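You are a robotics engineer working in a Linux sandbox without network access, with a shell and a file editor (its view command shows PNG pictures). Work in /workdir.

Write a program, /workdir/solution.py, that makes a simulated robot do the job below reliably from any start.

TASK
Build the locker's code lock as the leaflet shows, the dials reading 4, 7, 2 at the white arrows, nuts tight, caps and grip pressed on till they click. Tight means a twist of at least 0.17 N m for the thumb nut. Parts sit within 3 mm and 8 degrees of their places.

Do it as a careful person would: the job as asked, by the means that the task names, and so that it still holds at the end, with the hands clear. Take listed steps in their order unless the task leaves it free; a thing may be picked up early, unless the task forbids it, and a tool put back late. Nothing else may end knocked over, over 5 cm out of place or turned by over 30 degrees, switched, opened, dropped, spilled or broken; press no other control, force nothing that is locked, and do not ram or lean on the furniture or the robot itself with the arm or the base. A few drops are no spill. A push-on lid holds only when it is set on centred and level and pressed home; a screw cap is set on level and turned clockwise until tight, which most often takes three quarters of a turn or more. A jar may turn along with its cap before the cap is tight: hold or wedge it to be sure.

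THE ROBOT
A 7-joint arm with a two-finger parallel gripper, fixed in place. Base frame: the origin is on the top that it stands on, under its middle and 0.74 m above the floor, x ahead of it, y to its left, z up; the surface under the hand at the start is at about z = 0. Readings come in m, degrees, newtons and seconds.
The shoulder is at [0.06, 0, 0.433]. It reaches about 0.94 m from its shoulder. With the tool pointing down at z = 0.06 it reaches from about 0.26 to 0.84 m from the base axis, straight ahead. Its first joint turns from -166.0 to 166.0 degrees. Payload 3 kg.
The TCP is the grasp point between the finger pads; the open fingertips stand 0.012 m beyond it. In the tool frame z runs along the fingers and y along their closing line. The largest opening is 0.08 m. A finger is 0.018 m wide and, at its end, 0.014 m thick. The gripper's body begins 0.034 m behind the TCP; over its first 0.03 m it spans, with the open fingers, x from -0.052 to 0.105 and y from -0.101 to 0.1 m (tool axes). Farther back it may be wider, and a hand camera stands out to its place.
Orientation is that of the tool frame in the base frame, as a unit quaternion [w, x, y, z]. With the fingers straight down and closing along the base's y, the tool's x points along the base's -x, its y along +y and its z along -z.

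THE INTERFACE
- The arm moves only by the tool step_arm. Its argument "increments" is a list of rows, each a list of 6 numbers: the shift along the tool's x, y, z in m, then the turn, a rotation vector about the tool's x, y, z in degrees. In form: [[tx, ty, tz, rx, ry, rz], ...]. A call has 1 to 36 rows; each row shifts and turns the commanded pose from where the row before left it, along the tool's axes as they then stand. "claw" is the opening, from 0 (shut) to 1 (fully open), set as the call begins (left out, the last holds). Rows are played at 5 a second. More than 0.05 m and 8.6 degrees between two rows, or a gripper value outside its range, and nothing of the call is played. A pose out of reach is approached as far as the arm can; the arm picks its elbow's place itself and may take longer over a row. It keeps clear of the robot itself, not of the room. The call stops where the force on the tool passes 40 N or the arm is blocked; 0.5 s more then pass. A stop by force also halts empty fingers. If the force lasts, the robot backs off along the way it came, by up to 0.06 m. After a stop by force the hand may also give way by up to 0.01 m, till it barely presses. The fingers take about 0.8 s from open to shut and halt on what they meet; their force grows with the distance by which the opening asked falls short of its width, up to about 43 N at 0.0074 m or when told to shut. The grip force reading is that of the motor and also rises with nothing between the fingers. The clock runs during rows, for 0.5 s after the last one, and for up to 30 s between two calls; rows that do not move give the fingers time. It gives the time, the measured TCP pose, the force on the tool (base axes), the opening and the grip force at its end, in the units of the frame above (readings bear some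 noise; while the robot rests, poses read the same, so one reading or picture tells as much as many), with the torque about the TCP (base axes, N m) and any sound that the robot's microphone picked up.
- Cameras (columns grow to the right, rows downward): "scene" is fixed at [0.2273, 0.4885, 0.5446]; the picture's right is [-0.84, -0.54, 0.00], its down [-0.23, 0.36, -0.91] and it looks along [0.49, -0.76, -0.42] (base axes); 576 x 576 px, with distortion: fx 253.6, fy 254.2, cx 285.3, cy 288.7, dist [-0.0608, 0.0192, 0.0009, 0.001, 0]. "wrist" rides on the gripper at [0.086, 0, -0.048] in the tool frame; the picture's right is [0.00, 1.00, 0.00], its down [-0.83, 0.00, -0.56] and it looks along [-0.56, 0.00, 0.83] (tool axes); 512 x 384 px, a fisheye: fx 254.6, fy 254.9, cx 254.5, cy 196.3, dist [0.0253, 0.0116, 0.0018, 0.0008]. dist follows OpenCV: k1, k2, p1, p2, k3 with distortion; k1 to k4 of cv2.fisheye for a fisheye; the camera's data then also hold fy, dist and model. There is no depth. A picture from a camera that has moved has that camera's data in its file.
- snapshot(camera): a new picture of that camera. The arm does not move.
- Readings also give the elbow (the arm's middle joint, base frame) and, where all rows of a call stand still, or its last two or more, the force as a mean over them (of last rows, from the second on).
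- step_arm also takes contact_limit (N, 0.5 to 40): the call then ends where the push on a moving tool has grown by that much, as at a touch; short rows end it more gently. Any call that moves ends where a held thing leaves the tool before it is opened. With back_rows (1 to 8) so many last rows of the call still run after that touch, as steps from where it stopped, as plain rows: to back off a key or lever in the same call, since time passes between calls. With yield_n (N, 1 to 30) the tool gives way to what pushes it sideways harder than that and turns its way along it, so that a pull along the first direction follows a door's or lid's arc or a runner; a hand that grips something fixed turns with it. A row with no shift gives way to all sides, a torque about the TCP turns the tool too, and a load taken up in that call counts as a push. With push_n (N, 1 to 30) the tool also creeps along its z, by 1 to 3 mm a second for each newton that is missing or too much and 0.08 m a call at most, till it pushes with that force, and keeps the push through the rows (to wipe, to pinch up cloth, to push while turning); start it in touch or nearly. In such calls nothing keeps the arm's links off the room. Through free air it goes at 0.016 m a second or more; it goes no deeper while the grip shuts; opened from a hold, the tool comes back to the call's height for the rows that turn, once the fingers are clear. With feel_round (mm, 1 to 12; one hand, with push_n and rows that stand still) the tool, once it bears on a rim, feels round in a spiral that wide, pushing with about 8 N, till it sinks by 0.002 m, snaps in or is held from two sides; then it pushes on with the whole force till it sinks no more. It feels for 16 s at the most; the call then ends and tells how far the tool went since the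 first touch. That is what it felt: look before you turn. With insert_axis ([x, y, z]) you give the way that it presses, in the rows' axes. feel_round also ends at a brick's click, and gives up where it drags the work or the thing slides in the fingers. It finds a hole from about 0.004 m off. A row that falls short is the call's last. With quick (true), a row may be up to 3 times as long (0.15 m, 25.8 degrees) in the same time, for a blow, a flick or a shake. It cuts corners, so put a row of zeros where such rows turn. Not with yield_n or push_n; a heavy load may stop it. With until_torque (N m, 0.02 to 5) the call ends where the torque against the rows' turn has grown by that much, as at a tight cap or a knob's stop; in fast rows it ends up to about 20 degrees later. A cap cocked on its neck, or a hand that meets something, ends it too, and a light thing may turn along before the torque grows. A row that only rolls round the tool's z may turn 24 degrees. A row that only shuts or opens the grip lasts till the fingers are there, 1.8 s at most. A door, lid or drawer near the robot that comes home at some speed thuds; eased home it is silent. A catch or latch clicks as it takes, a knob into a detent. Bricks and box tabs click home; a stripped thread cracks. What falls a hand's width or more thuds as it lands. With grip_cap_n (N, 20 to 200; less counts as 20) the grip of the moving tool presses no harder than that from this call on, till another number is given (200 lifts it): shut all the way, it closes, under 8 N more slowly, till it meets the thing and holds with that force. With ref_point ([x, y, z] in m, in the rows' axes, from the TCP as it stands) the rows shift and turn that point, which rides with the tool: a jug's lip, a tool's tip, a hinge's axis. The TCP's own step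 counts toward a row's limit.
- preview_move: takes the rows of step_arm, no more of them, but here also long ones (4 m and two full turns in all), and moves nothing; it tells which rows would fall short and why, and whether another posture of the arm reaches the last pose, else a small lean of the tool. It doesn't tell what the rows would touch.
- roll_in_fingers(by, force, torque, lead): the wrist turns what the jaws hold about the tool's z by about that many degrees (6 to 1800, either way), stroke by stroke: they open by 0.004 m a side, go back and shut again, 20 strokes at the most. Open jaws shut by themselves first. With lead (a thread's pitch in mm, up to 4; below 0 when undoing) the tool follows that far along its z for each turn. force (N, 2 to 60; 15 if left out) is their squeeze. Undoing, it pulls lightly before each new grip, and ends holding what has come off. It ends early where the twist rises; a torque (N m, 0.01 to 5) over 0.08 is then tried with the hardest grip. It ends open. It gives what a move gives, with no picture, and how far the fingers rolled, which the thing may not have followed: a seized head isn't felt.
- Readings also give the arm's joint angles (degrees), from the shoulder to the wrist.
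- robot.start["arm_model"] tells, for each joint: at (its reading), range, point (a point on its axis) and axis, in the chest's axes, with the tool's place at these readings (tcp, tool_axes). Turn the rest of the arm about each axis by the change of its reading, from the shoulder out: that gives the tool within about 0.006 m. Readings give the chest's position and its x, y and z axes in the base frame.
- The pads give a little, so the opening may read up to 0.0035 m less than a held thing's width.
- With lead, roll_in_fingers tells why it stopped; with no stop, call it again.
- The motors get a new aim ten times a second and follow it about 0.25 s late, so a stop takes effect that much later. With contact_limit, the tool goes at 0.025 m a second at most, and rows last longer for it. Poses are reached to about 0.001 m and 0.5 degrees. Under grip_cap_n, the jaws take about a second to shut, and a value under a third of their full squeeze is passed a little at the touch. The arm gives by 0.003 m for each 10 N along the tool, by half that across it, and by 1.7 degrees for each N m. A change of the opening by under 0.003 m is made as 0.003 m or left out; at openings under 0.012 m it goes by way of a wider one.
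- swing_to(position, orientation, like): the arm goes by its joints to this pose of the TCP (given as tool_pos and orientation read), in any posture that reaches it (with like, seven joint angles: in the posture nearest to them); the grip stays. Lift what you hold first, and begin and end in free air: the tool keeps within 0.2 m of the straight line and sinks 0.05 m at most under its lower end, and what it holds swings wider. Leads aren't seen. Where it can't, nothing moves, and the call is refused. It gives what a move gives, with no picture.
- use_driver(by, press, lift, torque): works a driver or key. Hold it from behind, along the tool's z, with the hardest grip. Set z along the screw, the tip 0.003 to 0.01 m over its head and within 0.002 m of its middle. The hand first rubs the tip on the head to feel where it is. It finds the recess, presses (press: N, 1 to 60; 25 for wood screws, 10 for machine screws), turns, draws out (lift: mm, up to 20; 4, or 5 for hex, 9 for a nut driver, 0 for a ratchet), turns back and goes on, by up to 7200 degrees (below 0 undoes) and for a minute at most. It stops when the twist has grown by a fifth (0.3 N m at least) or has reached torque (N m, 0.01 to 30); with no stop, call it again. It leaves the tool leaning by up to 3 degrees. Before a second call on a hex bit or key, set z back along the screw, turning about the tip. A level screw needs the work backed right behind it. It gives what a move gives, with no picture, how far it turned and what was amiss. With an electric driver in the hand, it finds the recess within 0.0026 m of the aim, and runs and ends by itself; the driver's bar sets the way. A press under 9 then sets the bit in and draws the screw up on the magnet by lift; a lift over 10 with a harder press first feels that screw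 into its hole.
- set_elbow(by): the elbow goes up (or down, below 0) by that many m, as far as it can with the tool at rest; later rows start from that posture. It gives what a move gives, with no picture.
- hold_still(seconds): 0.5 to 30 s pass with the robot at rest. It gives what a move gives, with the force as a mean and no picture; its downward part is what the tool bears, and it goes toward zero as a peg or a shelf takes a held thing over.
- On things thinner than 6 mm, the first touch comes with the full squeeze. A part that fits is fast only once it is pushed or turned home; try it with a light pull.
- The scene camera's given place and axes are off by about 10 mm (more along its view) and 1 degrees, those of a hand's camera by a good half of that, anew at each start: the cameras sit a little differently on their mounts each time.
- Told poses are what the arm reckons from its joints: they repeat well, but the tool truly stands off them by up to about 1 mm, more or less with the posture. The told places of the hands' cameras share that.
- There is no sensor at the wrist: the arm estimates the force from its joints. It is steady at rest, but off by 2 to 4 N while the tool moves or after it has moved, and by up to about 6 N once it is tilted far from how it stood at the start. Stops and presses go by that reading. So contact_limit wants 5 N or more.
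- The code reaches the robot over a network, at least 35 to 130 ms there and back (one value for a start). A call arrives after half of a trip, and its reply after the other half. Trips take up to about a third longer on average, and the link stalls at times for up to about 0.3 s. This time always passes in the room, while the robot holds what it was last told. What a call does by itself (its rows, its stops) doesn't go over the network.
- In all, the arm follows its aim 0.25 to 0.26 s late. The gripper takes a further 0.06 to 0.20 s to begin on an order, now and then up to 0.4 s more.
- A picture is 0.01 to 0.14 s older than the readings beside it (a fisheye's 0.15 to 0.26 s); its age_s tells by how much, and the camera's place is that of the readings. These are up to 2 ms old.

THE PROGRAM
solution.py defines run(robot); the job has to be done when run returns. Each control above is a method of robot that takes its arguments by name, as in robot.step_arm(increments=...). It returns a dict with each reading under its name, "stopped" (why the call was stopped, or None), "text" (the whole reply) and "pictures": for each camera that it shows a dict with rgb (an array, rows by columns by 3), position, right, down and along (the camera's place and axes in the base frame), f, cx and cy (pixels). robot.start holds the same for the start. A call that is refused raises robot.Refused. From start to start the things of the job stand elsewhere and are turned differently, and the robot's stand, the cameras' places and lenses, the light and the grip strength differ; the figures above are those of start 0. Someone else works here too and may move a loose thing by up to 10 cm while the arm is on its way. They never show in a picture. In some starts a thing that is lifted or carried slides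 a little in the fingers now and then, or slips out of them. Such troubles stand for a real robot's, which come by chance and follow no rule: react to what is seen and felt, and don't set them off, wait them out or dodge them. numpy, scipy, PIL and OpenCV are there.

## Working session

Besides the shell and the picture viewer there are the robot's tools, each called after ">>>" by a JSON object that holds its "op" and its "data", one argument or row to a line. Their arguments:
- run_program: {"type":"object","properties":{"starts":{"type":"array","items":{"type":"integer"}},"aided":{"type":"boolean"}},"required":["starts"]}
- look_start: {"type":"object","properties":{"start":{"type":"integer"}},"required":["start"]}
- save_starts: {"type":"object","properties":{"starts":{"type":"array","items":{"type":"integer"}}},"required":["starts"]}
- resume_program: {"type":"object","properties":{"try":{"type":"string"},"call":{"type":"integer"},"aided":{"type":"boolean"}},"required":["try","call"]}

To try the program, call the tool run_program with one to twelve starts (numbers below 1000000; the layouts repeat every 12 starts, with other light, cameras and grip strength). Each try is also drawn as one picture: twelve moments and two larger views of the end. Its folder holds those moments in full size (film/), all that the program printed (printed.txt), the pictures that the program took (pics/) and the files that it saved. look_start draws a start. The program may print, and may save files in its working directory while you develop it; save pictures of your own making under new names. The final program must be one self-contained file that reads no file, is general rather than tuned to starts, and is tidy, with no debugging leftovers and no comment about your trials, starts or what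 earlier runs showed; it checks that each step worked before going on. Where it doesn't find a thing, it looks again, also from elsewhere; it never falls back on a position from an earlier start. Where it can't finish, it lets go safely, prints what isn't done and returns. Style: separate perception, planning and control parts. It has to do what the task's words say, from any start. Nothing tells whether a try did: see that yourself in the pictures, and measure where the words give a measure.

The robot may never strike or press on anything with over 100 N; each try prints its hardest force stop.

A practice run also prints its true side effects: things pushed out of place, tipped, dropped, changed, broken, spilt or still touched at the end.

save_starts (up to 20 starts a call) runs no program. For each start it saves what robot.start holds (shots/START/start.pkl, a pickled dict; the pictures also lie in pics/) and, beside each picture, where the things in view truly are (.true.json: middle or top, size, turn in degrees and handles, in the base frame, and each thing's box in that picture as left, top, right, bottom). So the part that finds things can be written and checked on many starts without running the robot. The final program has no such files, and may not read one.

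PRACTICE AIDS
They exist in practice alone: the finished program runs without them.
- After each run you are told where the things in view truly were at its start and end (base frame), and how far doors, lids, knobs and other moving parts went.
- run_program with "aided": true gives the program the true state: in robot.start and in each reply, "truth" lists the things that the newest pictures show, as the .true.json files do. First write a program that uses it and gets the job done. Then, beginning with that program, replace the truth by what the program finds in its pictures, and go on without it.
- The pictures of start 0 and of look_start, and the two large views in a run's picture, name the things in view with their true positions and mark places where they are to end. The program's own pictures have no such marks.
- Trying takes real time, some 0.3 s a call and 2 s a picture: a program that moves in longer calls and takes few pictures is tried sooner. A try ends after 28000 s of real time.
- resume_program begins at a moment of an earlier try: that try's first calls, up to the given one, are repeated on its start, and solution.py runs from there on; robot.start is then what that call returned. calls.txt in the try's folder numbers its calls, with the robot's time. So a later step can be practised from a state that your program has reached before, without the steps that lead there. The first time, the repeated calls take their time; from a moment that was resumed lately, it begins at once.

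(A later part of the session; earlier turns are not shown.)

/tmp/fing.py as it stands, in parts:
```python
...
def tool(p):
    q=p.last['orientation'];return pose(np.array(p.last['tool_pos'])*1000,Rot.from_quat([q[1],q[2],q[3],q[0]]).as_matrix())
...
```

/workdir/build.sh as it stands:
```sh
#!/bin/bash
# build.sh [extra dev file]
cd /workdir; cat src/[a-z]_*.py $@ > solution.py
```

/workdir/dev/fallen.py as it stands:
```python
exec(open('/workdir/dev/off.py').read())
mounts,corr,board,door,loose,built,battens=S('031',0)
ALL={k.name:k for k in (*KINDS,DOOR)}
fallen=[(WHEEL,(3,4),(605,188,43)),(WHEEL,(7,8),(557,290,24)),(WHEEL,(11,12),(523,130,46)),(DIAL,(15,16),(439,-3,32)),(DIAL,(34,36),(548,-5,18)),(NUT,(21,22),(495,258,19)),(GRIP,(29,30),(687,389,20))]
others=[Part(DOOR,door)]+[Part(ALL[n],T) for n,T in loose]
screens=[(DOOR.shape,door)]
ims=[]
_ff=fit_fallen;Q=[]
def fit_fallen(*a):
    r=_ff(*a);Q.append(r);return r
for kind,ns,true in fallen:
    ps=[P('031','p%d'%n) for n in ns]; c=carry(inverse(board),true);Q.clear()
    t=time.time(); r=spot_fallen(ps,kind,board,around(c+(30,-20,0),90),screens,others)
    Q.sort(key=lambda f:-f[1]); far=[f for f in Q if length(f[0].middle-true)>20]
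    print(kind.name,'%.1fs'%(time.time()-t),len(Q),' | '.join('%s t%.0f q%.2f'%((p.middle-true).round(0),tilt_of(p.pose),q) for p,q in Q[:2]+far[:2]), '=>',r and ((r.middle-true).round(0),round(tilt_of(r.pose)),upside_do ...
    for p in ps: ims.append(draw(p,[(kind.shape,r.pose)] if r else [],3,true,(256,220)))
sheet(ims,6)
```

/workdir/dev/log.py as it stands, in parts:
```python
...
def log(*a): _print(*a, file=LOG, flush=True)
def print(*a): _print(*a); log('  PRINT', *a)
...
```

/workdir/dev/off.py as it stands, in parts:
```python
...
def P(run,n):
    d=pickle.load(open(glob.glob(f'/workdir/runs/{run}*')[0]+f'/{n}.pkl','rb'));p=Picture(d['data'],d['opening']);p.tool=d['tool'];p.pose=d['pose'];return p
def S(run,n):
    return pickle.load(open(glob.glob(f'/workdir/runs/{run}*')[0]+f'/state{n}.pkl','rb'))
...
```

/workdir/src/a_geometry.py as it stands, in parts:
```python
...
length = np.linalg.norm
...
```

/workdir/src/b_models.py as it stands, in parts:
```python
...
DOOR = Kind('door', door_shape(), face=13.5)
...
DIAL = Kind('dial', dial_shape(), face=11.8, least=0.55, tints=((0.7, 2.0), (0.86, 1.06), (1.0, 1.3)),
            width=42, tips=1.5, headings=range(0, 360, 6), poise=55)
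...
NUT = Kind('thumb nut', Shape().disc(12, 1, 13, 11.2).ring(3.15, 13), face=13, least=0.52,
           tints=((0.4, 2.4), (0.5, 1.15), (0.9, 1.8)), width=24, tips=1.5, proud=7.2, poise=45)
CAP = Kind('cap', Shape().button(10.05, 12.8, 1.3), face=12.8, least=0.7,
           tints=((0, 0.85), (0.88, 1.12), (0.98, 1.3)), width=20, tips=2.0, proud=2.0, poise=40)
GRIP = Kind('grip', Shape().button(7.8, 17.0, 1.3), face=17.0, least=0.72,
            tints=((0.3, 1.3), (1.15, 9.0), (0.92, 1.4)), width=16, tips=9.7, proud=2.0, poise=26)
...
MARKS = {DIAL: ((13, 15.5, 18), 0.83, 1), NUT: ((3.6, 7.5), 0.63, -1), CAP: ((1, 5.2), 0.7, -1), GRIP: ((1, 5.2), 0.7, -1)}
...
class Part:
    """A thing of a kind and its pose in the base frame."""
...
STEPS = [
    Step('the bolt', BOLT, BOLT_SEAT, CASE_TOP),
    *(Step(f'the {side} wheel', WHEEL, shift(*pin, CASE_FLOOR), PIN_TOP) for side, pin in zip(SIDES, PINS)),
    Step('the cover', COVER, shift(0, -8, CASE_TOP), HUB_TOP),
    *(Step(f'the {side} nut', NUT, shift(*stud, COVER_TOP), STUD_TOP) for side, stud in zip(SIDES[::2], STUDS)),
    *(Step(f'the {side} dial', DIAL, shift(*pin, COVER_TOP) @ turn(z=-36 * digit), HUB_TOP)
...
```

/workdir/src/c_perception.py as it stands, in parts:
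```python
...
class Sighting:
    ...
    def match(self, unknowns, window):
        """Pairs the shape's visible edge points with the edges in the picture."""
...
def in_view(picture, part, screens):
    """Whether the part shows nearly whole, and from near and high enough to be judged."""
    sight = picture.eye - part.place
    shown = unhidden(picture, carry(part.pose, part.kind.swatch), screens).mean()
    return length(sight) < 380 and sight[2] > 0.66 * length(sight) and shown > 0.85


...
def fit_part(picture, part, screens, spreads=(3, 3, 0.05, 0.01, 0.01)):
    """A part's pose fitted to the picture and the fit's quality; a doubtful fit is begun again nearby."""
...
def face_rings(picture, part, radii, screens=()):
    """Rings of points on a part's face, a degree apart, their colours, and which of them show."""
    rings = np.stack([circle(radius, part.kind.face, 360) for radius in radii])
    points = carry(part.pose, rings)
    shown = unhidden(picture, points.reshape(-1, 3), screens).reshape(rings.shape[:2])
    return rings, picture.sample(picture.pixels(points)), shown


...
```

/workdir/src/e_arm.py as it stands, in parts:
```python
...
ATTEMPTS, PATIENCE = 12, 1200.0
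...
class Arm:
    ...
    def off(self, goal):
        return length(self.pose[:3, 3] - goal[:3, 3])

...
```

```bash
cd /workdir && cat dev/surv.py; sed -i 's/screens,others)$/screens,others,[])/' dev/fallen.py; python3 dev/fallen.py | cut -c1-200; python3 dev/upplan.py 0 16 | cut -c1-220
```

```text
exec(open('/workdir/dev/off.py').read())
import re
print({k.name:len(k.swatch) for k in KINDS})
for d in sorted(glob.glob('/workdir/runs/%s*'%sys.argv[1])):
    run=d.split('/')[-1]; txt=open(d+'/log.txt').read().split('STEP 0')[0]
    _,corr,board,door,*_=S(run,0); b=Bench(board); t=time.time(); out=[]
    for n in re.findall(r'pic (\d+) survey',txt):
        p=P(run,'p'+n); f=spot_parts(p,board,np.array(BOARD)+(-20,20,-20,20),b.screens()); ghosts=[]; good=''
        for q in f:
            x,y,z=carry(inverse(board),q.place)
            m=[k for k,X,Y,Z,a in LAY if k is q.kind and np.hypot(X-x,Y-y)<5]
            if m: good+=q.kind.name[0]
            else: ghosts.append('%s(%.0f %.0f %.0f)'%(q.kind.name,x,y,z))
        miss=[k.name+'%d'%X for k,X,Y,Z,a in LAY if in_view(p,Part(k,board@shift(X,Y,Z)),b.screens()) and not any(q.kind is k and length(q.place-carry(board,(X,Y,Z)))<8 for q in f)]
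        out.append('%s:%d%s%s'%(n,len(good),' GHOST%s'%ghosts if ghosts else '',' MISS%s'%miss if miss else ''))
    print(run,'%.0fs'%(time.time()-t),' '.join(out))
wheel 11.3s 132 [ 1.  1. -1.] t1 q0.73 | [ 1.  1. -1.] t2 q0.73 | [ -1.  81. -14.] t33 q0.64 | [ -1.  80. -13.] t33 q0.64 => (array([ 1.,  1., -1.]), 2, False)
wheel 10.0s 125 [-8.  1.  1.] t112 q0.82 | [-8.  1.  1.] t112 q0.82 | [-20.   3. -13.] t107 q0.46 | [-36.  34.  -1.] t105 q0.42 => (array([-8.,  1.,  1.]), 112, False)
wheel 8.8s 110 [-0.  1. -0.] t2 q0.76 | [-0.  1. -1.] t2 q0.76 | [ -6.  -3. -25.] t142 q0.66 | [ -6.  -3. -25.] t142 q0.66 => (array([-0.,  1., -0.]), 2, False)
dial 11.4s 129 [1. 0. 0.] t1 q0.92 | [1. 0. 0.] t1 q0.92 | [29. 55. 30.] t94 q0.66 | [ 12. -17. -18.] t91 q0.57 => (array([1., 0., 0.]), 1, np.False_)
dial 7.2s 126 [0. 0. 0.] t0 q0.86 | [0. 0. 0.] t0 q0.86 | [-27. 109.  48.] t90 q0.59 | [-27. 109.  48.] t90 q0.59 => (array([ 0.,  0., -0.]), 0, np.True_)
thumb nut 6.6s 155 [ 0.  0. -0.] t2 q0.85 | [ 0.  0. -0.] t2 q0.84 | [59. -3. -6.] t96 q0.49 | [ -11. -123.   16.] t99 q0.49 => (array([ 0.,  0., -0.]), 2, np.False_)
grip 5.8s 90 [-0.  2. -0.] t88 q0.89 | [-0.  2. -0.] t88 q0.89 => (array([-0.,  2., -0.]), 88, False)
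0 cap tilt 90 at [183. -30.   0.] r251: o34 [0 h23 -> 52 h-0 r559 tilt 38 drop 1] 1s
1 dial tilt 180 at [183.  79.   0.] r396: o56 [-24 h170 -> 60 h3 r335 tilt 96 drop 1] o56 [0 h3 -> 52 h-7 r327 tilt 38 drop -0] 3s
2 thumb nut tilt 0 at [-202.   56.    0.] r606: o38 [0 h178 -> 0 h180 r631 tilt 0 drop 0] 1s
3 wheel tilt 0 at [-162.  -46.    0.] r596: o28 [0 h31 -> 0 h27 r627 tilt 0 drop -0] 2s
4 grip tilt 180 at [-102.   19.   38.] r617: o30 [-8 h63 -> 52 h21 r333 tilt 120 drop 0] o30 [-8 h22 -> 56 h3 r350 tilt 26 drop 4] 4s
5 cap tilt 0 at [189.  28.   0.] r331: o34 [0 h-35 -> 0 h-34 r347 tilt 0 drop 0] 1s
6 dial tilt 90 at [160.  69.   0.] r405: o56 [-16 h163 -> 52 h-7 r336 tilt 22 drop -0] 1s
7 cap tilt 90 at [-63. -55.  14.] r503: o37 [0 h110 -> 56 h49 r615 tilt 37 drop 7] 1s
8 thumb nut tilt 0 at [-208.  -44.    0.] r734: o38 [0 h-62 -> 0 h-64 r478 tilt 0 drop 0] 1s
9 grip tilt 180 at [-202.   14.    0.] r691: o30 [-16 h171 -> 52 h61 r656 tilt 112 drop 2] o30 [-8 h61 -> 56 h5 r318 tilt 26 drop 4] 4s
10 grip tilt 90 at [-18. -34.  38.] r463: o36 [0 h-65 -> -0 h-65 r680 tilt 90 drop 0] o30 [-16 h175 -> 52 h54 r631 tilt 22 drop 1] 2s
11 wheel tilt 111 at [-156.  -44.    0.] r686: o54 [0 h168 -> 0 h67 r563 tilt 111 drop -0] o28 [-16 h-38 -> 60 h-9 r548 tilt 35 drop 0] 4s
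12 thumb nut tilt 90 at [-215.   80.    0.] r365: o38 [32 h40 -> -24 h180 r417 tilt 34 drop 0] 1s
13 grip tilt 180 at [ 33. -37.  38.] r357: o30 [-8 h136 -> 52 h41 r598 tilt 120 drop 0] o30 [-16 h41 -> 52 h42 r597 tilt 22 drop 1] 4s
14 cap tilt 90 at [241. -32.   0.] r344: o34 [40 h7 -> -20 h180 r379 tilt 30 drop 1] 0s
15 cap tilt 90 at [-12.  64.  14.] r505: o34 [0 h11 -> 52 h35 r577 tilt 38 drop -0] 2s
```

```bash
cd /workdir && cat > /tmp/v.py <<'E'
exec(open('/workdir/dev/off.py').read())
import re
res={}
for run in sorted(glob.glob('runs/030*'))+sorted(glob.glob('runs/028*'))+sorted(glob.glob('runs/023*'))+['runs/032_start50']:
    name=run.split('/')[1]
    lines=open(run+'/log.txt').read().splitlines()
    step=None
    for l in lines:
        m=re.match(r'STEP (\d+)',l)
        if m: step=int(m.group(1))
        m=re.match(r'\s+pic (\d+) (grasp|survey)',l)
        if m and m.group(2)=='survey' and step is None:
            p=P(name,'p'+m.group(1)); st=S(name,0)
            for n,T in st[4]:
                if n in('grip','cap') and in_view(p,Part(GRIP,T),[(DOOR.shape,st[3])]):
                    res.setdefault((n,'survey q'),[]).append(round(float(fit_part(p,Part(GRIP if n=='grip' else CAP,T),[])[1]),2))
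        elif m and step is not None and STEPS[step].kind in (NUT,DIAL,CAP,GRIP):
            kind=STEPS[step].kind
            p=P(name,'p'+m.group(1)); st=S(name,step)
            nuts=[T for n,T in st[4] if n==kind.name]
            best=max((fit_part(p,Part(kind,T),[]) for T in nuts if length(T[:2,3]-p.tool[:2,3])<10),key=lambda f:f[1],default=None)
            if best is None or best[1]<0.5: continue
            pose,q=best
            d,li=np.percentile(face_rings(p,Part(kind,pose),MARKS[kind][0])[1].mean(2),(12,75))
            res.setdefault((kind.name,'mark'),[]).append(round(float(d/li),2))
for k,v in res.items(): print(k,sorted(v)[:10],sorted(v)[-5:],len(v))
E
python3 /tmp/v.py
```

```text
('cap', 'survey q') [0.86, 0.86, 0.86, 0.87, 0.88, 0.88, 0.91, 0.91, 0.92, 0.92] [0.99, 0.99, 0.99, 0.99, 0.99] 75
('grip', 'survey q') [0.45, 0.51, 0.55, 0.59, 0.75, 0.88, 0.88, 0.88, 0.9, 0.91] [0.97, 0.97, 0.97, 0.97, 0.99] 25
('thumb nut', 'mark') [0.4, 0.6, 0.68, 0.69, 0.73, 0.73, 0.75, 0.75, 0.75, 0.75] [0.81, 0.82, 0.82, 0.82, 0.82] 29
('dial', 'mark') [0.41, 0.42, 0.46, 0.47, 0.47, 0.47, 0.47, 0.47, 0.49, 0.49] [0.59, 0.6, 0.61, 0.61, 0.61] 44
('cap', 'mark') [0.74, 0.78, 0.8, 0.81, 0.82, 0.82, 0.82, 0.83, 0.86, 0.86] [0.96, 0.97, 0.97, 0.97, 0.98] 40
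('grip', 'mark') [0.9, 0.92, 0.93, 0.93, 0.94, 0.94, 0.95, 0.95, 0.95, 0.96] [0.95, 0.95, 0.95, 0.96, 0.97] 11
```

```bash
cd /workdir && rm -f dev/resume.txt && ./build.sh dev/log.py && python3 -c "import solution"
cat dev/sum.py
```

```text
import sys,re,glob
for d in sorted(glob.glob('/workdir/runs/%s*'%sys.argv[1])):
    print('==',d.split('/')[-1]); step=''
    for l in open(d+'/log.txt'):
        l=l.rstrip()
        if l.startswith('STEP'): step=l; continue
        if re.search(sys.argv[2] if len(sys.argv)>2 else 'PRINT|TRAVEL|Trace|push|left the tool|thud',l):
            if step: print(step); step=''
            print(l[:int(sys.argv[3]) if len(sys.argv)>3 else 170])
```

>>> {"op": "run_program", "data": {
  "starts": [52,53,54,55,56,57,58,59,60,61]
}}

```text
start 52: the program ran to its end; ended at 1170 s after 618 calls; force stops 0; side effects: none; picture: runs/033_start52/film.png
truly, at the start (base frame, m): small locker door middle [0.273, 0.442, 0.042], turned -91.0 degrees; lock bolt middle [0.398, 0.755, 0.035], turned -91.0 degrees; lock cover middle [0.423, 0.179, 0.024], turned -91.0 degrees; notched wheel middle [0.236, 0.632, 0.029], turned -41.0 degrees; number dial middle [0.33, 0.251, 0.018], turned -71.0 degrees; notched wheel middle [0.306, 0.631, 0.029], turned -126.0 degrees; number dial middle [0.329, 0.181, 0.018], turned -171.0 degrees; notched wheel middle [0.376, 0.63, 0.029], turned 9.0 degrees; number dial middle [0.328, 0.111, 0.018], turned 39.0 degrees; dial cap middle [0.255, 0.252, 0.019], turned -91.0 degrees; dial cap middle [0.255, 0.192, 0.019], turned -91.0 degrees; dial cap middle [0.254, 0.132, 0.019], turned -91.0 degrees; thumb nut middle [0.317, 0.711, 0.019], turned -91.0 degrees; thumb nut middle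 [0.318, 0.776, 0.019], turned -91.0 degrees; bolt grip middle [0.247, 0.712, 0.021], turned -91.0 degrees; code lock leaflet middle [0.59, 0.45, 0.133], turned -90.0 degrees
truly, at the end (base frame, m): small locker door middle [0.272, 0.442, 0.042], turned -91.0 degrees; lock bolt middle [0.237, 0.442, 0.046], turned -91.0 degrees; lock cover middle [0.264, 0.442, 0.046], turned -91.0 degrees; number dial middle [0.275, 0.492, 0.056], turned 125.0 degrees; number dial middle [0.273, 0.442, 0.056], turned 17.0 degrees; number dial middle [0.273, 0.392, 0.056], turned -163.0 degrees; dial cap middle [0.275, 0.492, 0.069], turned -60.0 degrees; dial cap middle [0.274, 0.442, 0.069], turned -121.0 degrees; dial cap middle [0.273, 0.392, 0.069], turned -32.0 degrees; thumb nut middle [0.266, 0.538, 0.056], turned -151.0 degrees; thumb nut middle [0.263, 0.346, 0.056], turned 122.0 degrees; bolt grip middle [0.246, 0.417, 0.061], turned -152.0 degrees; cream work board middle [0.303, 0.441, 0.01], turned -91.0 degrees; code lock leaflet middle [0.59, 0.45, 0.133], turned -90.0 degrees
the left nut stands a twist of 0.30 N m
the right nut stands a twist of 0.31 N m
the middle dial: the dial has been moved
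the middle dial: the dial does not stand where it was seen
The lock is built.

start 53: the program ran to its end; ended at 1135 s after 593 calls; force stops 0; side effects: none; picture: runs/033_start53/film.png
truly, at the start (base frame, m): small locker door middle [0.273, 0.451, 0.042], turned -90.0 degrees; lock bolt middle [0.395, 0.766, 0.035], turned -90.0 degrees; lock cover middle [0.427, 0.191, 0.024], turned -90.0 degrees; notched wheel middle [0.234, 0.641, 0.029], turned -40.0 degrees; number dial middle [0.333, 0.261, 0.018], turned -70.0 degrees; notched wheel middle [0.304, 0.641, 0.029], turned -125.0 degrees; number dial middle [0.333, 0.191, 0.018], turned -170.0 degrees; notched wheel middle [0.373, 0.641, 0.029], turned 10.0 degrees; number dial middle [0.333, 0.121, 0.018], turned 40.0 degrees; dial cap middle [0.258, 0.261, 0.019], turned -90.0 degrees; dial cap middle [0.258, 0.201, 0.019], turned -90.0 degrees; dial cap middle [0.258, 0.141, 0.019], turned -90.0 degrees; thumb nut middle [0.314, 0.721, 0.019], turned -90.0 degrees; thumb nut middle [0.314, 0.786, 0.019], turned -90.0 degrees; bolt grip middle [0.244, 0.721, 0.021], turned -90.0 degrees; code lock leaflet middle [0.595, 0.384, 0.133], turned -90.0 degrees
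truly, at the end (base frame, m): small locker door middle [0.273, 0.453, 0.042], turned -90.0 degrees; lock bolt middle [0.237, 0.453, 0.046], turned -90.0 degrees; lock cover middle [0.264, 0.453, 0.046], turned -90.0 degrees; number dial middle [0.274, 0.503, 0.056], turned 126.0 degrees; number dial middle [0.274, 0.453, 0.056], turned 18.0 degrees; number dial middle [0.274, 0.402, 0.056], turned -165.0 degrees; dial cap middle [0.275, 0.503, 0.069], turned -120.0 degrees; dial cap middle [0.275, 0.453, 0.069], turned -120.0 degrees; dial cap middle [0.274, 0.403, 0.069], turned -30.0 degrees; thumb nut middle [0.266, 0.549, 0.056], turned -145.0 degrees; thumb nut middle [0.265, 0.357, 0.056], turned 109.0 degrees; bolt grip middle [0.245, 0.428, 0.061], turned -150.0 degrees; cream work board middle [0.303, 0.452, 0.01], turned -90.0 degrees; code lock leaflet middle [0.595, 0.384, 0.133], turned -90.0 degrees
the left nut stands a twist of 0.20 N m
the right nut stands a twist of 0.25 N m
the right dial: stopped in row 23: the held thing left the tool; the commanded pose is now the measured one
The lock is built.

start 54: the program ran to its end; ended at 1130 s after 605 calls; force stops 0; side effects: none; picture: runs/033_start54/film.png
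truly, at the start (base frame, m): small locker door middle [0.373, -0.269, 0.042], turned -178.0 degrees; lock bolt middle [0.692, -0.378, 0.035], turned -178.0 degrees; lock cover middle [0.119, -0.433, 0.024], turned -178.0 degrees; notched wheel middle [0.561, -0.222, 0.029], turned -128.0 degrees; number dial middle [0.185, -0.336, 0.018], turned -158.0 degrees; notched wheel middle [0.564, -0.292, 0.029], turned 147.0 degrees; number dial middle [0.115, -0.339, 0.018], turned 102.0 degrees; notched wheel middle [0.567, -0.362, 0.029], turned -78.0 degrees; number dial middle [0.045, -0.342, 0.018], turned -48.0 degrees; dial cap middle [0.182, -0.261, 0.019], turned -178.0 degrees; dial cap middle [0.122, -0.264, 0.019], turned -178.0 degrees; dial cap middle [0.062, -0.266, 0.019], turned -178.0 degrees; thumb nut middle [0.644, -0.299, 0.019], turned -178.0 degrees; thumb nut middle [0.709, -0.296, 0.019], turned -178.0 degrees; bolt grip middle [0.641, -0.229, 0.021], turned -178.0 degrees; cream work board middle [0.374, -0.299, 0.01], turned -178.0 degrees
truly, at the end (base frame, m): small locker door middle [0.375, -0.269, 0.042], turned -178.0 degrees; lock bolt middle [0.374, -0.234, 0.046], turned -178.0 degrees; lock cover middle [0.375, -0.261, 0.046], turned -178.0 degrees; number dial middle [0.426, -0.268, 0.056], turned 38.0 degrees; number dial middle [0.376, -0.271, 0.056], turned -70.0 degrees; number dial middle [0.326, -0.273, 0.056], turned 110.0 degrees; dial cap middle [0.425, -0.269, 0.069], turned -163.0 degrees; dial cap middle [0.375, -0.271, 0.069], turned -178.0 degrees; dial cap middle [0.325, -0.273, 0.069], turned -163.0 degrees; thumb nut middle [0.471, -0.258, 0.056], turned 166.0 degrees; thumb nut middle [0.279, -0.266,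 0.056], turned 44.0 degrees; bolt grip middle [0.35, -0.244, 0.061], turned -178.0 degrees; cream work board middle [0.375, -0.299, 0.01], turned -178.0 degrees; code lock leaflet middle [0.45, -0.59, 0.133], turned 180.0 degrees
the left nut stands a twist of 0.37 N m
the right nut stands a twist of 0.41 N m
The lock is built.

start 55: the program ran to its end; ended at 1219 s after 663 calls; force stops 0; side effects: none; picture: runs/033_start55/film.png
truly, at the start (base frame, m): small locker door middle [0.552, 0.143, 0.042], turned -3.0 degrees; lock bolt middle [0.243, 0.279, 0.035], turned -3.0 degrees; lock cover middle [0.819, 0.284, 0.024], turned -3.0 degrees; notched wheel middle [0.36, 0.112, 0.029], turned 47.0 degrees; number dial middle [0.745, 0.194, 0.018], turned 17.0 degrees; notched wheel middle [0.364, 0.182, 0.029], turned -38.0 degrees; number dial middle [0.815, 0.191, 0.018], turned -83.0 degrees; notched wheel middle [0.367, 0.252, 0.029], turned 97.0 degrees; number dial middle [0.885, 0.187, 0.018], turned 127.0 degrees; dial cap middle [0.741, 0.119, 0.019], turned -3.0 degrees; dial cap middle [0.801, 0.116, 0.019], turned -3.0 degrees; dial cap middle [0.861, 0.113, 0.019], turned -3.0 degrees; thumb nut middle [0.284, 0.196, 0.019], turned -3.0 degrees; thumb nut middle [0.22, 0.199, 0.019], turned -3.0 degrees; bolt grip middle [0.281, 0.126, 0.021], turned -3.0 degrees; cream work board middle [0.554, 0.173, 0.01], turned -3.0 degrees
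truly, at the end (base frame, m): small locker door middle [0.552, 0.143, 0.042], turned -3.0 degrees; lock bolt middle [0.551, 0.11, 0.046], turned -2.0 degrees; lock cover middle [0.551, 0.135, 0.046], turned -3.0 degrees; number dial middle [0.502, 0.148, 0.056], turned -147.0 degrees; number dial middle [0.552, 0.146, 0.056], turned 105.0 degrees; number dial middle [0.602, 0.143, 0.056], turned -75.0 degrees; dial cap middle [0.502, 0.148, 0.069], turned 103.0 degrees; dial cap middle [0.552, 0.145, 0.069], turned -47.0 degrees; dial cap middle [0.602, 0.143, 0.069], turned -63.0 degrees; thumb nut middle [0.456, 0.141, 0.056], turned -77.0 degrees; thumb nut middle [0.648, 0.132, 0.056], turned -125.0 degrees; bolt grip middle [0.576, 0.118, 0.061], turned 12.0 degrees; cream work board middle [0.554, 0.173, 0.01], turned -3.0 degrees; code lock leaflet middle [0.732, 0.512, 0.133], turned 3.0 degrees
the left nut stands a twist of 0.49 N m
the right nut stands a twist of 0.35 N m
the grip: the grip is not seen in its place
The lock is built.

start 56: the program ran to its end; ended at 1405 s after 742 calls; force stops 0; side effects: none; picture: runs/033_start56/film.png
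truly, at the start (base frame, m): small locker door middle [0.559, 0.154, 0.042], turned -177.0 degrees; lock bolt middle [0.88, 0.051, 0.035], turned -177.0 degrees; lock cover middle [0.308, -0.016, 0.024], turned -177.0 degrees; notched wheel middle [0.746, 0.204, 0.029], turned -127.0 degrees; number dial middle [0.372, 0.082, 0.018], turned -157.0 degrees; notched wheel middle [0.75, 0.134, 0.029], turned 148.0 degrees; number dial middle [0.303, 0.078, 0.018], turned 103.0 degrees; notched wheel middle [0.754, 0.065, 0.029], turned -77.0 degrees; number dial middle [0.233, 0.074, 0.018], turned -47.0 degrees; dial cap middle [0.368, 0.157, 0.019], turned -177.0 degrees; dial cap middle [0.308, 0.154, 0.019], turned -177.0 degrees; dial cap middle [0.248, 0.15, 0.019], turned -177.0 degrees; thumb nut middle [0.83, 0.129, 0.019], turned -177.0 degrees; thumb nut middle [0.895, 0.133, 0.019], turned -177.0 degrees; bolt grip middle [0.826, 0.199, 0.021], turned -177.0 degrees; cream work board middle [0.56, 0.124, 0.01], turned -177.0 degrees
truly, at the end (base frame, m): small locker door middle [0.557, 0.154, 0.042], turned -177.0 degrees; lock bolt middle [0.556, 0.189, 0.046], turned -174.0 degrees; lock cover middle [0.557, 0.162, 0.046], turned -176.0 degrees; number dial middle [0.607, 0.155, 0.056], turned 39.0 degrees; number dial middle [0.558, 0.152, 0.056], turned -69.0 degrees; number dial middle [0.508, 0.15, 0.056], turned 111.0 degrees; dial cap middle [0.608, 0.155, 0.069], turned 108.0 degrees; dial cap middle [0.558, 0.152, 0.069], turned -177.0 degrees; dial cap middle [0.508, 0.149, 0.069], turned 94.0 degrees; thumb nut middle [0.653, 0.166, 0.056], turned 54.0 degrees; thumb nut middle [0.461, 0.155, 0.056], turned 54.0 degrees; bolt grip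 middle [0.532, 0.178, 0.061], turned 93.0 degrees; cream work board middle [0.56, 0.124, 0.01], turned -177.0 degrees; code lock leaflet middle [0.547, -0.213, 0.133], turned -179.0 degrees
the left nut stands a twist of 0.22 N m
the right nut stands a twist of 0.25 N m
The lock is built.

start 57: the program ran to its end; ended at 1108 s after 597 calls; force stops 0; side effects: none; picture: runs/033_start57/film.png
truly, at the start (base frame, m): small locker door middle [0.271, 0.411, 0.042], turned -90.0 degrees; lock bolt middle [0.393, 0.725, 0.035], turned -90.0 degrees; lock cover middle [0.424, 0.15, 0.024], turned -90.0 degrees; notched wheel middle [0.232, 0.601, 0.029], turned -40.0 degrees; number dial middle [0.331, 0.22, 0.018], turned -70.0 degrees; notched wheel middle [0.302, 0.6, 0.029], turned -125.0 degrees; number dial middle [0.33, 0.15, 0.018], turned -170.0 degrees; notched wheel middle [0.372, 0.601, 0.029], turned 10.0 degrees; number dial middle [0.33, 0.08, 0.018], turned 40.0 degrees; dial cap middle [0.256, 0.221, 0.019], turned -90.0 degrees; dial cap middle [0.255, 0.161, 0.019], turned -90.0 degrees; dial cap middle [0.255, 0.101, 0.019], turned -90.0 degrees; thumb nut middle [0.312, 0.681, 0.019], turned -90.0 degrees; thumb nut middle [0.312, 0.746, 0.019], turned -90.0 degrees; bolt grip middle [0.242, 0.681, 0.021], turned -90.0 degrees; cream work board middle [0.301, 0.411, 0.01], turned -90.0 degrees
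truly, at the end (base frame, m): small locker door middle [0.271, 0.411, 0.042], turned -90.0 degrees; lock bolt middle [0.235, 0.411, 0.046], turned -89.0 degrees; lock cover middle [0.263, 0.412, 0.046], turned -90.0 degrees; number dial middle [0.273, 0.461, 0.056], turned 126.0 degrees; number dial middle [0.272, 0.411, 0.056], turned 18.0 degrees; number dial middle [0.273, 0.362, 0.056], turned -162.0 degrees; dial cap middle [0.273, 0.461, 0.069], turned -120.0 degrees; dial cap middle [0.273, 0.411, 0.069], turned -31.0 degrees; dial cap middle [0.272, 0.361, 0.069], turned -27.0 degrees; thumb nut middle [0.264, 0.507, 0.056], turned -138.0 degrees; thumb nut middle [0.263, 0.315, 0.056], turned 119.0 degrees; bolt grip middle [0.245, 0.386, 0.061], turned -136.0 degrees; cream work board middle [0.301, 0.411, 0.01], turned -90.0 degrees; code lock leaflet middle [0.59, 0.45, 0.133], turned -90.0 degrees
the left nut stands a twist of 0.37 N m
the right nut stands a twist of 0.35 N m
the right cap: the cap has been moved
the right cap: the cap does not stand where it was seen
The lock is built.

start 58: the program ran to its end; ended at 1165 s after 607 calls; force stops 0; side effects: none; picture: runs/033_start58/film.png
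truly, at the start (base frame, m): small locker door middle [0.459, 0.072, 0.042], turned -134.0 degrees; lock bolt middle [0.765, 0.213, 0.035], turned -134.0 degrees; lock cover middle [0.387, -0.221, 0.024], turned -134.0 degrees; notched wheel middle [0.563, 0.236, 0.029], turned -84.0 degrees; number dial middle [0.369, -0.106, 0.018], turned -114.0 degrees; notched wheel middle [0.613, 0.187, 0.029], turned -169.0 degrees; number dial middle [0.32, -0.156, 0.018], turned 146.0 degrees; notched wheel middle [0.663, 0.139, 0.029], turned -34.0 degrees; number dial middle [0.271, -0.206, 0.018], turned -4.0 degrees; dial cap middle [0.315, -0.053, 0.019], turned -134.0 degrees; dial cap middle [0.273, -0.096, 0.019], turned -134.0 degrees; dial cap middle [0.231, -0.139, 0.019], turned -134.0 degrees; thumb nut middle [0.676, 0.238, 0.019], turned -134.0 degrees; thumb nut middle [0.721, 0.284, 0.019], turned -134.0 degrees; bolt grip middle [0.626, 0.286, 0.021], turned -134.0 degrees
truly, at the end (base frame, m): small locker door middle [0.46, 0.074, 0.042], turned -134.0 degrees; lock bolt middle [0.435, 0.099, 0.046], turned -134.0 degrees; lock cover middle [0.455, 0.08, 0.046], turned -134.0 degrees; number dial middle [0.498, 0.108, 0.056], turned 82.0 degrees; number dial middle [0.462, 0.073, 0.056], turned -27.0 degrees; number dial middle [0.426, 0.037, 0.056], turned 153.0 degrees; dial cap middle [0.497, 0.108, 0.069], turned -120.0 degrees; dial cap middle [0.462, 0.072, 0.069], turned -89.0 degrees; dial cap middle [0.427, 0.037, 0.069], turned -45.0 degrees; thumb nut middle [0.522, 0.147, 0.056], turned -145.0 degrees; thumb nut middle [0.388, 0.01, 0.056], turned 95.0 degrees; bolt grip middle [0.425, 0.075, 0.061], turned -119.0 degrees; cream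 work board middle [0.481, 0.052, 0.01], turned -134.0 degrees; code lock leaflet middle [0.753, -0.081, 0.133], turned -135.0 degrees
the left nut stands a twist of 0.22 N m
the right nut stands a twist of 0.19 N m
the left dial: the dial has been moved
the left dial: the dial does not stand where it was seen
The lock is built.

start 59: the program ran to its end; ended at 1314 s after 687 calls; force stops 0; side effects: none; picture: runs/033_start59/film.png
truly, at the start (base frame, m): small locker door middle [0.26, 0.42, 0.042], turned -90.0 degrees; lock bolt middle [0.381, 0.735, 0.035], turned -90.0 degrees; lock cover middle [0.414, 0.16, 0.024], turned -90.0 degrees; notched wheel middle [0.22, 0.61, 0.029], turned -40.0 degrees; number dial middle [0.32, 0.23, 0.018], turned -70.0 degrees; notched wheel middle [0.29, 0.609, 0.029], turned -125.0 degrees; number dial middle [0.32, 0.16, 0.018], turned -170.0 degrees; notched wheel middle [0.36, 0.61, 0.029], turned 10.0 degrees; number dial middle [0.32, 0.09, 0.018], turned 40.0 degrees; dial cap middle [0.245, 0.23, 0.019], turned -90.0 degrees; dial cap middle [0.245, 0.17, 0.019], turned -90.0 degrees; dial cap middle [0.245, 0.11, 0.019], turned -90.0 degrees; thumb nut middle [0.3, 0.69, 0.019], turned -90.0 degrees; thumb nut middle [0.3, 0.755, 0.019], turned -90.0 degrees; bolt grip middle [0.23, 0.69, 0.021], turned -90.0 degrees; cream work board middle [0.29, 0.42, 0.01], turned -90.0 degrees
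truly, at the end (base frame, m): small locker door middle [0.258, 0.42, 0.042], turned -90.0 degrees; lock bolt middle [0.223, 0.42, 0.046], turned -90.0 degrees; lock cover middle [0.251, 0.421, 0.046], turned -90.0 degrees; number dial middle [0.26, 0.47, 0.056], turned 126.0 degrees; number dial middle [0.261, 0.421, 0.056], turned 18.0 degrees; number dial middle [0.26, 0.37, 0.056], turned -162.0 degrees; dial cap middle [0.261, 0.47, 0.069], turned -45.0 degrees; dial cap middle [0.26, 0.42, 0.069], turned -135.0 degrees; dial cap middle [0.26, 0.37, 0.069], turned -165.0 degrees; thumb nut middle [0.252, 0.516, 0.056], turned -128.0 degrees; thumb nut middle [0.251, 0.324, 0.056], turned 170.0 degrees; bolt grip middle [0.232, 0.395, 0.061], turned -134.0 degrees; cream work board middle [0.29, 0.42, 0.01], turned -90.0 degrees; code lock leaflet middle [0.576, 0.464, 0.133], turned -93.0 degrees
the middle wheel: the middle wheel would not go in
the cover: stopped in row 11: the held thing left the tool; the commanded pose is now the measured one
a cover has fallen and is taken up again
the left nut stands a twist of 0.34 N m
the right nut stands a twist of 0.25 N m
The lock is built.

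start 60: the program ran to its end; ended at 1345 s after 699 calls; force stops 0; side effects: none; picture: runs/033_start60/film.png
truly, at the start (base frame, m): small locker door middle [0.529, 0.149, 0.042], turned -136.0 degrees; lock bolt middle [0.839, 0.282, 0.035], turned -136.0 degrees; lock cover middle [0.45, -0.143, 0.024], turned -136.0 degrees; notched wheel middle [0.637, 0.31, 0.029], turned -86.0 degrees; number dial middle [0.435, -0.027, 0.018], turned -116.0 degrees; notched wheel middle [0.686, 0.26, 0.029], turned -171.0 degrees; number dial middle [0.385, -0.075, 0.018], turned 144.0 degrees; notched wheel middle [0.735, 0.21, 0.029], turned -36.0 degrees; number dial middle [0.334, -0.124, 0.018], turned -6.0 degrees; dial cap middle [0.382, 0.027, 0.019], turned -136.0 degrees; dial cap middle [0.339, -0.015, 0.019], turned -136.0 degrees; dial cap middle [0.296, -0.057, 0.019], turned -136.0 degrees; thumb nut middle [0.75, 0.309, 0.019], turned -136.0 degrees; thumb nut middle [0.797, 0.354, 0.019], turned -136.0 degrees; bolt grip middle [0.701, 0.359, 0.021], turned -136.0 degrees; cream work board middle [0.55, 0.128, 0.01], turned -136.0 degrees
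truly, at the end (base frame, m): small locker door middle [0.53, 0.151, 0.042], turned -136.0 degrees; lock bolt middle [0.506, 0.176, 0.046], turned -137.0 degrees; lock cover middle [0.524, 0.157, 0.046], turned -136.0 degrees; number dial middle [0.568, 0.185, 0.056], turned 81.0 degrees; number dial middle [0.532, 0.15, 0.056], turned -28.0 degrees; number dial middle [0.495, 0.115, 0.056], turned 153.0 degrees; dial cap middle [0.567, 0.184, 0.069], turned -106.0 degrees; dial cap middle [0.532, 0.149, 0.069], turned -132.0 degrees; dial cap middle [0.496, 0.115, 0.069], turned -136.0 degrees; thumb nut middle [0.594, 0.223, 0.056], turned 171.0 degrees; thumb nut middle [0.456, 0.089, 0.056], turned 91.0 degrees; bolt grip middle [0.494, 0.153, 0.061], turned 164.0 degrees; cream work board middle [0.55, 0.128, 0.01], turned -136.0 degrees; code lock leaflet middle [0.735, -0.099, 0.133], turned -135.0 degrees
the right wheel: stopped in row 22: the held thing left the tool; the commanded pose is now the measured one
a wheel has fallen and is taken up again
the right wheel: the wheel is not in the fingers as it should be
a wheel has fallen and is taken up again
the left nut stands a twist of 0.20 N m
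the right nut stands a twist of 0.26 N m
The lock is built.

start 61: the program ran to its end; ended at 1414 s after 755 calls; force stops 0; side effects: none; picture: runs/033_start61/film.png
truly, at the start (base frame, m): small locker door middle [0.553, 0.183, 0.042], turned 176.0 degrees; lock bolt middle [0.859, 0.041, 0.035], turned 176.0 degrees; lock cover middle [0.284, 0.047, 0.024], turned 176.0 degrees; notched wheel middle [0.746, 0.21, 0.029], turned -134.0 degrees; number dial middle [0.36, 0.136, 0.018], turned -164.0 degrees; notched wheel middle [0.741, 0.14, 0.029], turned 141.0 degrees; number dial middle [0.29, 0.141, 0.018], turned 96.0 degrees; notched wheel middle [0.736, 0.071, 0.029], turned -84.0 degrees; number dial middle [0.22, 0.146, 0.018], turned -54.0 degrees; dial cap middle [0.365, 0.211, 0.019], turned 176.0 degrees; dial cap middle [0.305, 0.215, 0.019], turned 176.0 degrees; dial cap middle [0.245, 0.219, 0.019], turned 176.0 degrees; thumb nut middle [0.82, 0.125, 0.019], turned 176.0 degrees; thumb nut middle [0.885, 0.121, 0.019], turned 176.0 degrees; bolt grip middle [0.825, 0.195, 0.021], turned 176.0 degrees; cream work board middle [0.551, 0.153, 0.01], turned 176.0 degrees
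truly, at the end (base frame, m): small locker door middle [0.554, 0.184, 0.042], turned 176.0 degrees; lock bolt middle [0.557, 0.219, 0.046], turned 175.0 degrees; lock cover middle [0.555, 0.191, 0.046], turned 176.0 degrees; number dial middle [0.603, 0.179, 0.056], turned 32.0 degrees; number dial middle [0.553, 0.182, 0.056], turned -76.0 degrees; number dial middle [0.504, 0.186, 0.056], turned 104.0 degrees; dial cap middle [0.603, 0.179, 0.069], turned -124.0 degrees; dial cap middle [0.554, 0.182, 0.069], turned -169.0 degrees; dial cap middle [0.504, 0.185, 0.069], turned -168.0 degrees; thumb nut middle [0.65, 0.184, 0.056], turned 105.0 degrees; thumb nut middle [0.458, 0.197, 0.056], turned 130.0 degrees; bolt grip middle [0.531, 0.212, 0.061], turned 70.0 degrees; cream work board middle [0.552, 0.154, 0.01], turned 176.0 degrees; code lock leaflet middle [0.577, -0.174, 0.133], turned 175.0 degrees
the left nut stands a twist of 0.32 N m
a thumb nut has fallen and is taken up again
the right nut: the thumb nut does not stand where it was seen
a thumb nut has fallen and is taken up again
the right nut: the thumb nut does not stand where it was seen
the right nut stands a twist of 0.29 N m
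The lock is built.
```

```bash
cd /workdir
python3 dev/sum.py 033 'PRINT|TRAVEL|Trace|left the tool|thud|FALLEN|WAYUP|ASIDE|TRIM|SWING' 190 | grep -v "stands a twist" | grep -v "^STEP [56] " | head -120
```

```text
== 033_start52
    ASIDE thumb nut
STEP 8 the middle dial call~426 t 814.2
  PRINT the middle dial: the dial has been moved
STEP 8 the middle dial call~433 t 830.6
  PRINT the middle dial: the dial does not stand where it was seen
STEP 12 the right cap call~537 t 1025.0
    ASIDE cap
STEP 9 the right dial call~612 t 1162.2
  PRINT The lock is built.
== 033_start53
    ASIDE thumb nut
STEP 9 the right dial call~438 t 846.4
    !! t879 stopped in row 23: the held thing left the tool; the commanded pose is now the measured one [] op 15.6 at 362.2 179.7 43.3
    TRAVEL stopped in row 23: the held thing left the tool; the commanded pose is now the measured one from 333.0 120.0 24.7 h-56(rel -80) lean 0 [23.4, 40.3, 0.9, 160.1, 2.2, -20.2, 78.1] t
  SETBACK stopped in row 23: the held thing left the tool; the commanded pose is now the measured one
  PRINT the right dial: stopped in row 23: the held thing left the tool; the commanded pose is now the measured one
STEP 9 the right dial call~589 t 1129.1
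  PRINT The lock is built.
== 033_start54
STEP 0 the bolt call~37 t 80.1
    TRIM
STEP 9 the right dial call~601 t 1123.5
  PRINT The lock is built.
== 033_start55
STEP 0 the bolt call~35 t 66.4
    SWING from 38.9 -5.1 0.2 165.5 -0.1 19.4 -157.9 to 51.9 5.3 2.7 173.9 -31.7 0.9 -65.9 off 0.4
STEP 1 the left wheel call~56 t 114.5
    TRIM
STEP 3 the right wheel call~116 t 222.9
    TRIM
STEP 8 the middle dial call~439 t 798.3
    ASIDE dial
STEP 9 the right dial call~475 t 868.8
    ASIDE dial
    SWING from 85.3 65.4 -70.2 111.8 72.2 64.1 37.5 to 22.1 32.7 -0.5 111.2 0.3 36.4 72.0 off 0.4
STEP 12 the right cap call~570 t 1053.0
    ASIDE cap
STEP 13 the grip call~614 t 1138.8
  PRINT the grip: the grip is not seen in its place
STEP 9 the right dial call~659 t 1212.6
  PRINT The lock is built.
== 033_start56
STEP 1 the left wheel call~54 t 117.6
    TRIM
STEP 3 the right wheel call~107 t 218.7
    TRIM
    ASIDE thumb nut
    ASIDE thumb nut
STEP 7 the left dial call~456 t 856.4
    TRIM
STEP 9 the right dial call~537 t 1014.9
    ASIDE dial
    TRIM
STEP 13 the grip call~691 t 1310.2
    ASIDE grip
STEP 9 the right dial call~738 t 1398.6
  PRINT The lock is built.
== 033_start57
STEP 1 the left wheel call~62 t 121.9
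    TRIM
    ASIDE thumb nut
STEP 12 the right cap call~527 t 983.7
    ASIDE cap
  PRINT the right cap: the cap has been moved
STEP 12 the right cap call~534 t 998.3
  PRINT the right cap: the cap does not stand where it was seen
STEP 9 the right dial call~593 t 1101.8
  PRINT The lock is built.
== 033_start58
STEP 7 the left dial call~377 t 722.9
  PRINT the left dial: the dial has been moved
STEP 7 the left dial call~387 t 744.2
  PRINT the left dial: the dial does not stand where it was seen
STEP 11 the middle cap call~499 t 960.5
    ASIDE cap
STEP 12 the right cap call~540 t 1039.0
    ASIDE cap
STEP 9 the right dial call~603 t 1158.6
  PRINT The lock is built.
== 033_start59
STEP 2 the middle wheel call~72 t 149.6
  PRINT the middle wheel: the middle wheel would not go in
STEP 4 the cover call~176 t 341.9
    !! t372 stopped in row 11: the held thing left the tool; the commanded pose is now the measured one [] op 4.0 at 373.6 259.0 99.2
    TRAVEL stopped in row 11: the held thing left the tool; the commanded pose is now the measured one from 413.3 140.8 33.6 h90(rel 69) lean 0 [21.7, 37.8, -0.8, 149.3, -3.7, -7.0, -65.5] t
  SETBACK stopped in row 11: the held thing left the tool; the commanded pose is now the measured one
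  PRINT the cover: stopped in row 11: the held thing left the tool; the commanded pose is now the measured one
STEP 4 the cover call~190 t 372.4
    FALLEN cover 2 160.2 121.2 10.7 tilt 4 q 0.88
    FALLEN cover 3 160.1 121.2 10.5 tilt 4 q 0.88
  PRINT a cover has fallen and is taken up again
    WAYUP cover 160.1 121.2 10.5 tilt 4 o72 380.9 260.9 31.9 h89(rel 50) lean 4 -> 409.6 370.4 25.3 h90(rel 43) lean 0 tilt 0
    ASIDE thumb nut
STEP 12 the right cap call~612 t 1177.1
    ASIDE cap
STEP 9 the right dial call~683 t 1308.0
  PRINT The lock is built.
== 033_start60
STEP 1 the left wheel call~56 t 117.5
    TRIM
STEP 2 the middle wheel call~90 t 178.2
    TRIM
STEP 3 the right wheel call~123 t 236.7
    !! t257 stopped in row 22: the held thing left the tool; the commanded pose is now the measured one [] op 0.0 at 629.1 173.7 85.6
    TRAVEL stopped in row 22: the held thing left the tool; the commanded pose is now the measured one from 735.5 211.1 39.7 h55(rel 38) lean 0 [18.4, 63.6, -1.2, 78.7, 1.5, 37.8, -38.6] to 
  SETBACK stopped in row 22: the held thing left the tool; the commanded pose is now the measured one
  PRINT the right wheel: stopped in row 22: the held thing left the tool; the commanded pose is now the measured one
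STEP 3 the right wheel call~133 t 257.9
    FALLEN wheel 2 -112.7 58.7 30.9 tilt 1 q 0.77
    FALLEN wheel 3 -112.6 58.7 30.2 tilt 0 q 0.73
  PRINT a wheel has fallen and is taken up again
    WAYUP wheel -112.6 58.7 30.2 tilt 0 o28 650.9 186.4 50.2 h-1(rel -18) lean 0 -> 669.7 77.3 36.2 h-11(rel -18) lean 0 tilt 0
    !! t373 stopped in row 5: the held thing left the tool; the commanded pose is now the measured one [] op 0.0 at 495.1 113.2 88.0
  PRINT the right wheel: the wheel is not in the fingers as it should be
STEP 3 the right wheel call~180 t 377.7
    FALLEN wheel 2 49.6 2.3 34.3 tilt 1 q 0.76
    FALLEN wheel 3 49.6 2.2 34.2 tilt 1 q 0.71
  PRINT a wheel has fallen and is taken up again
    WAYUP wheel 49.6 2.2 34.2 tilt 1 o28 495.2 113.8 54.2 h-53(rel -68) lean 0 -> 583.8 -6.3 36.3 h-80(rel -79) lean 0 tilt 1
```

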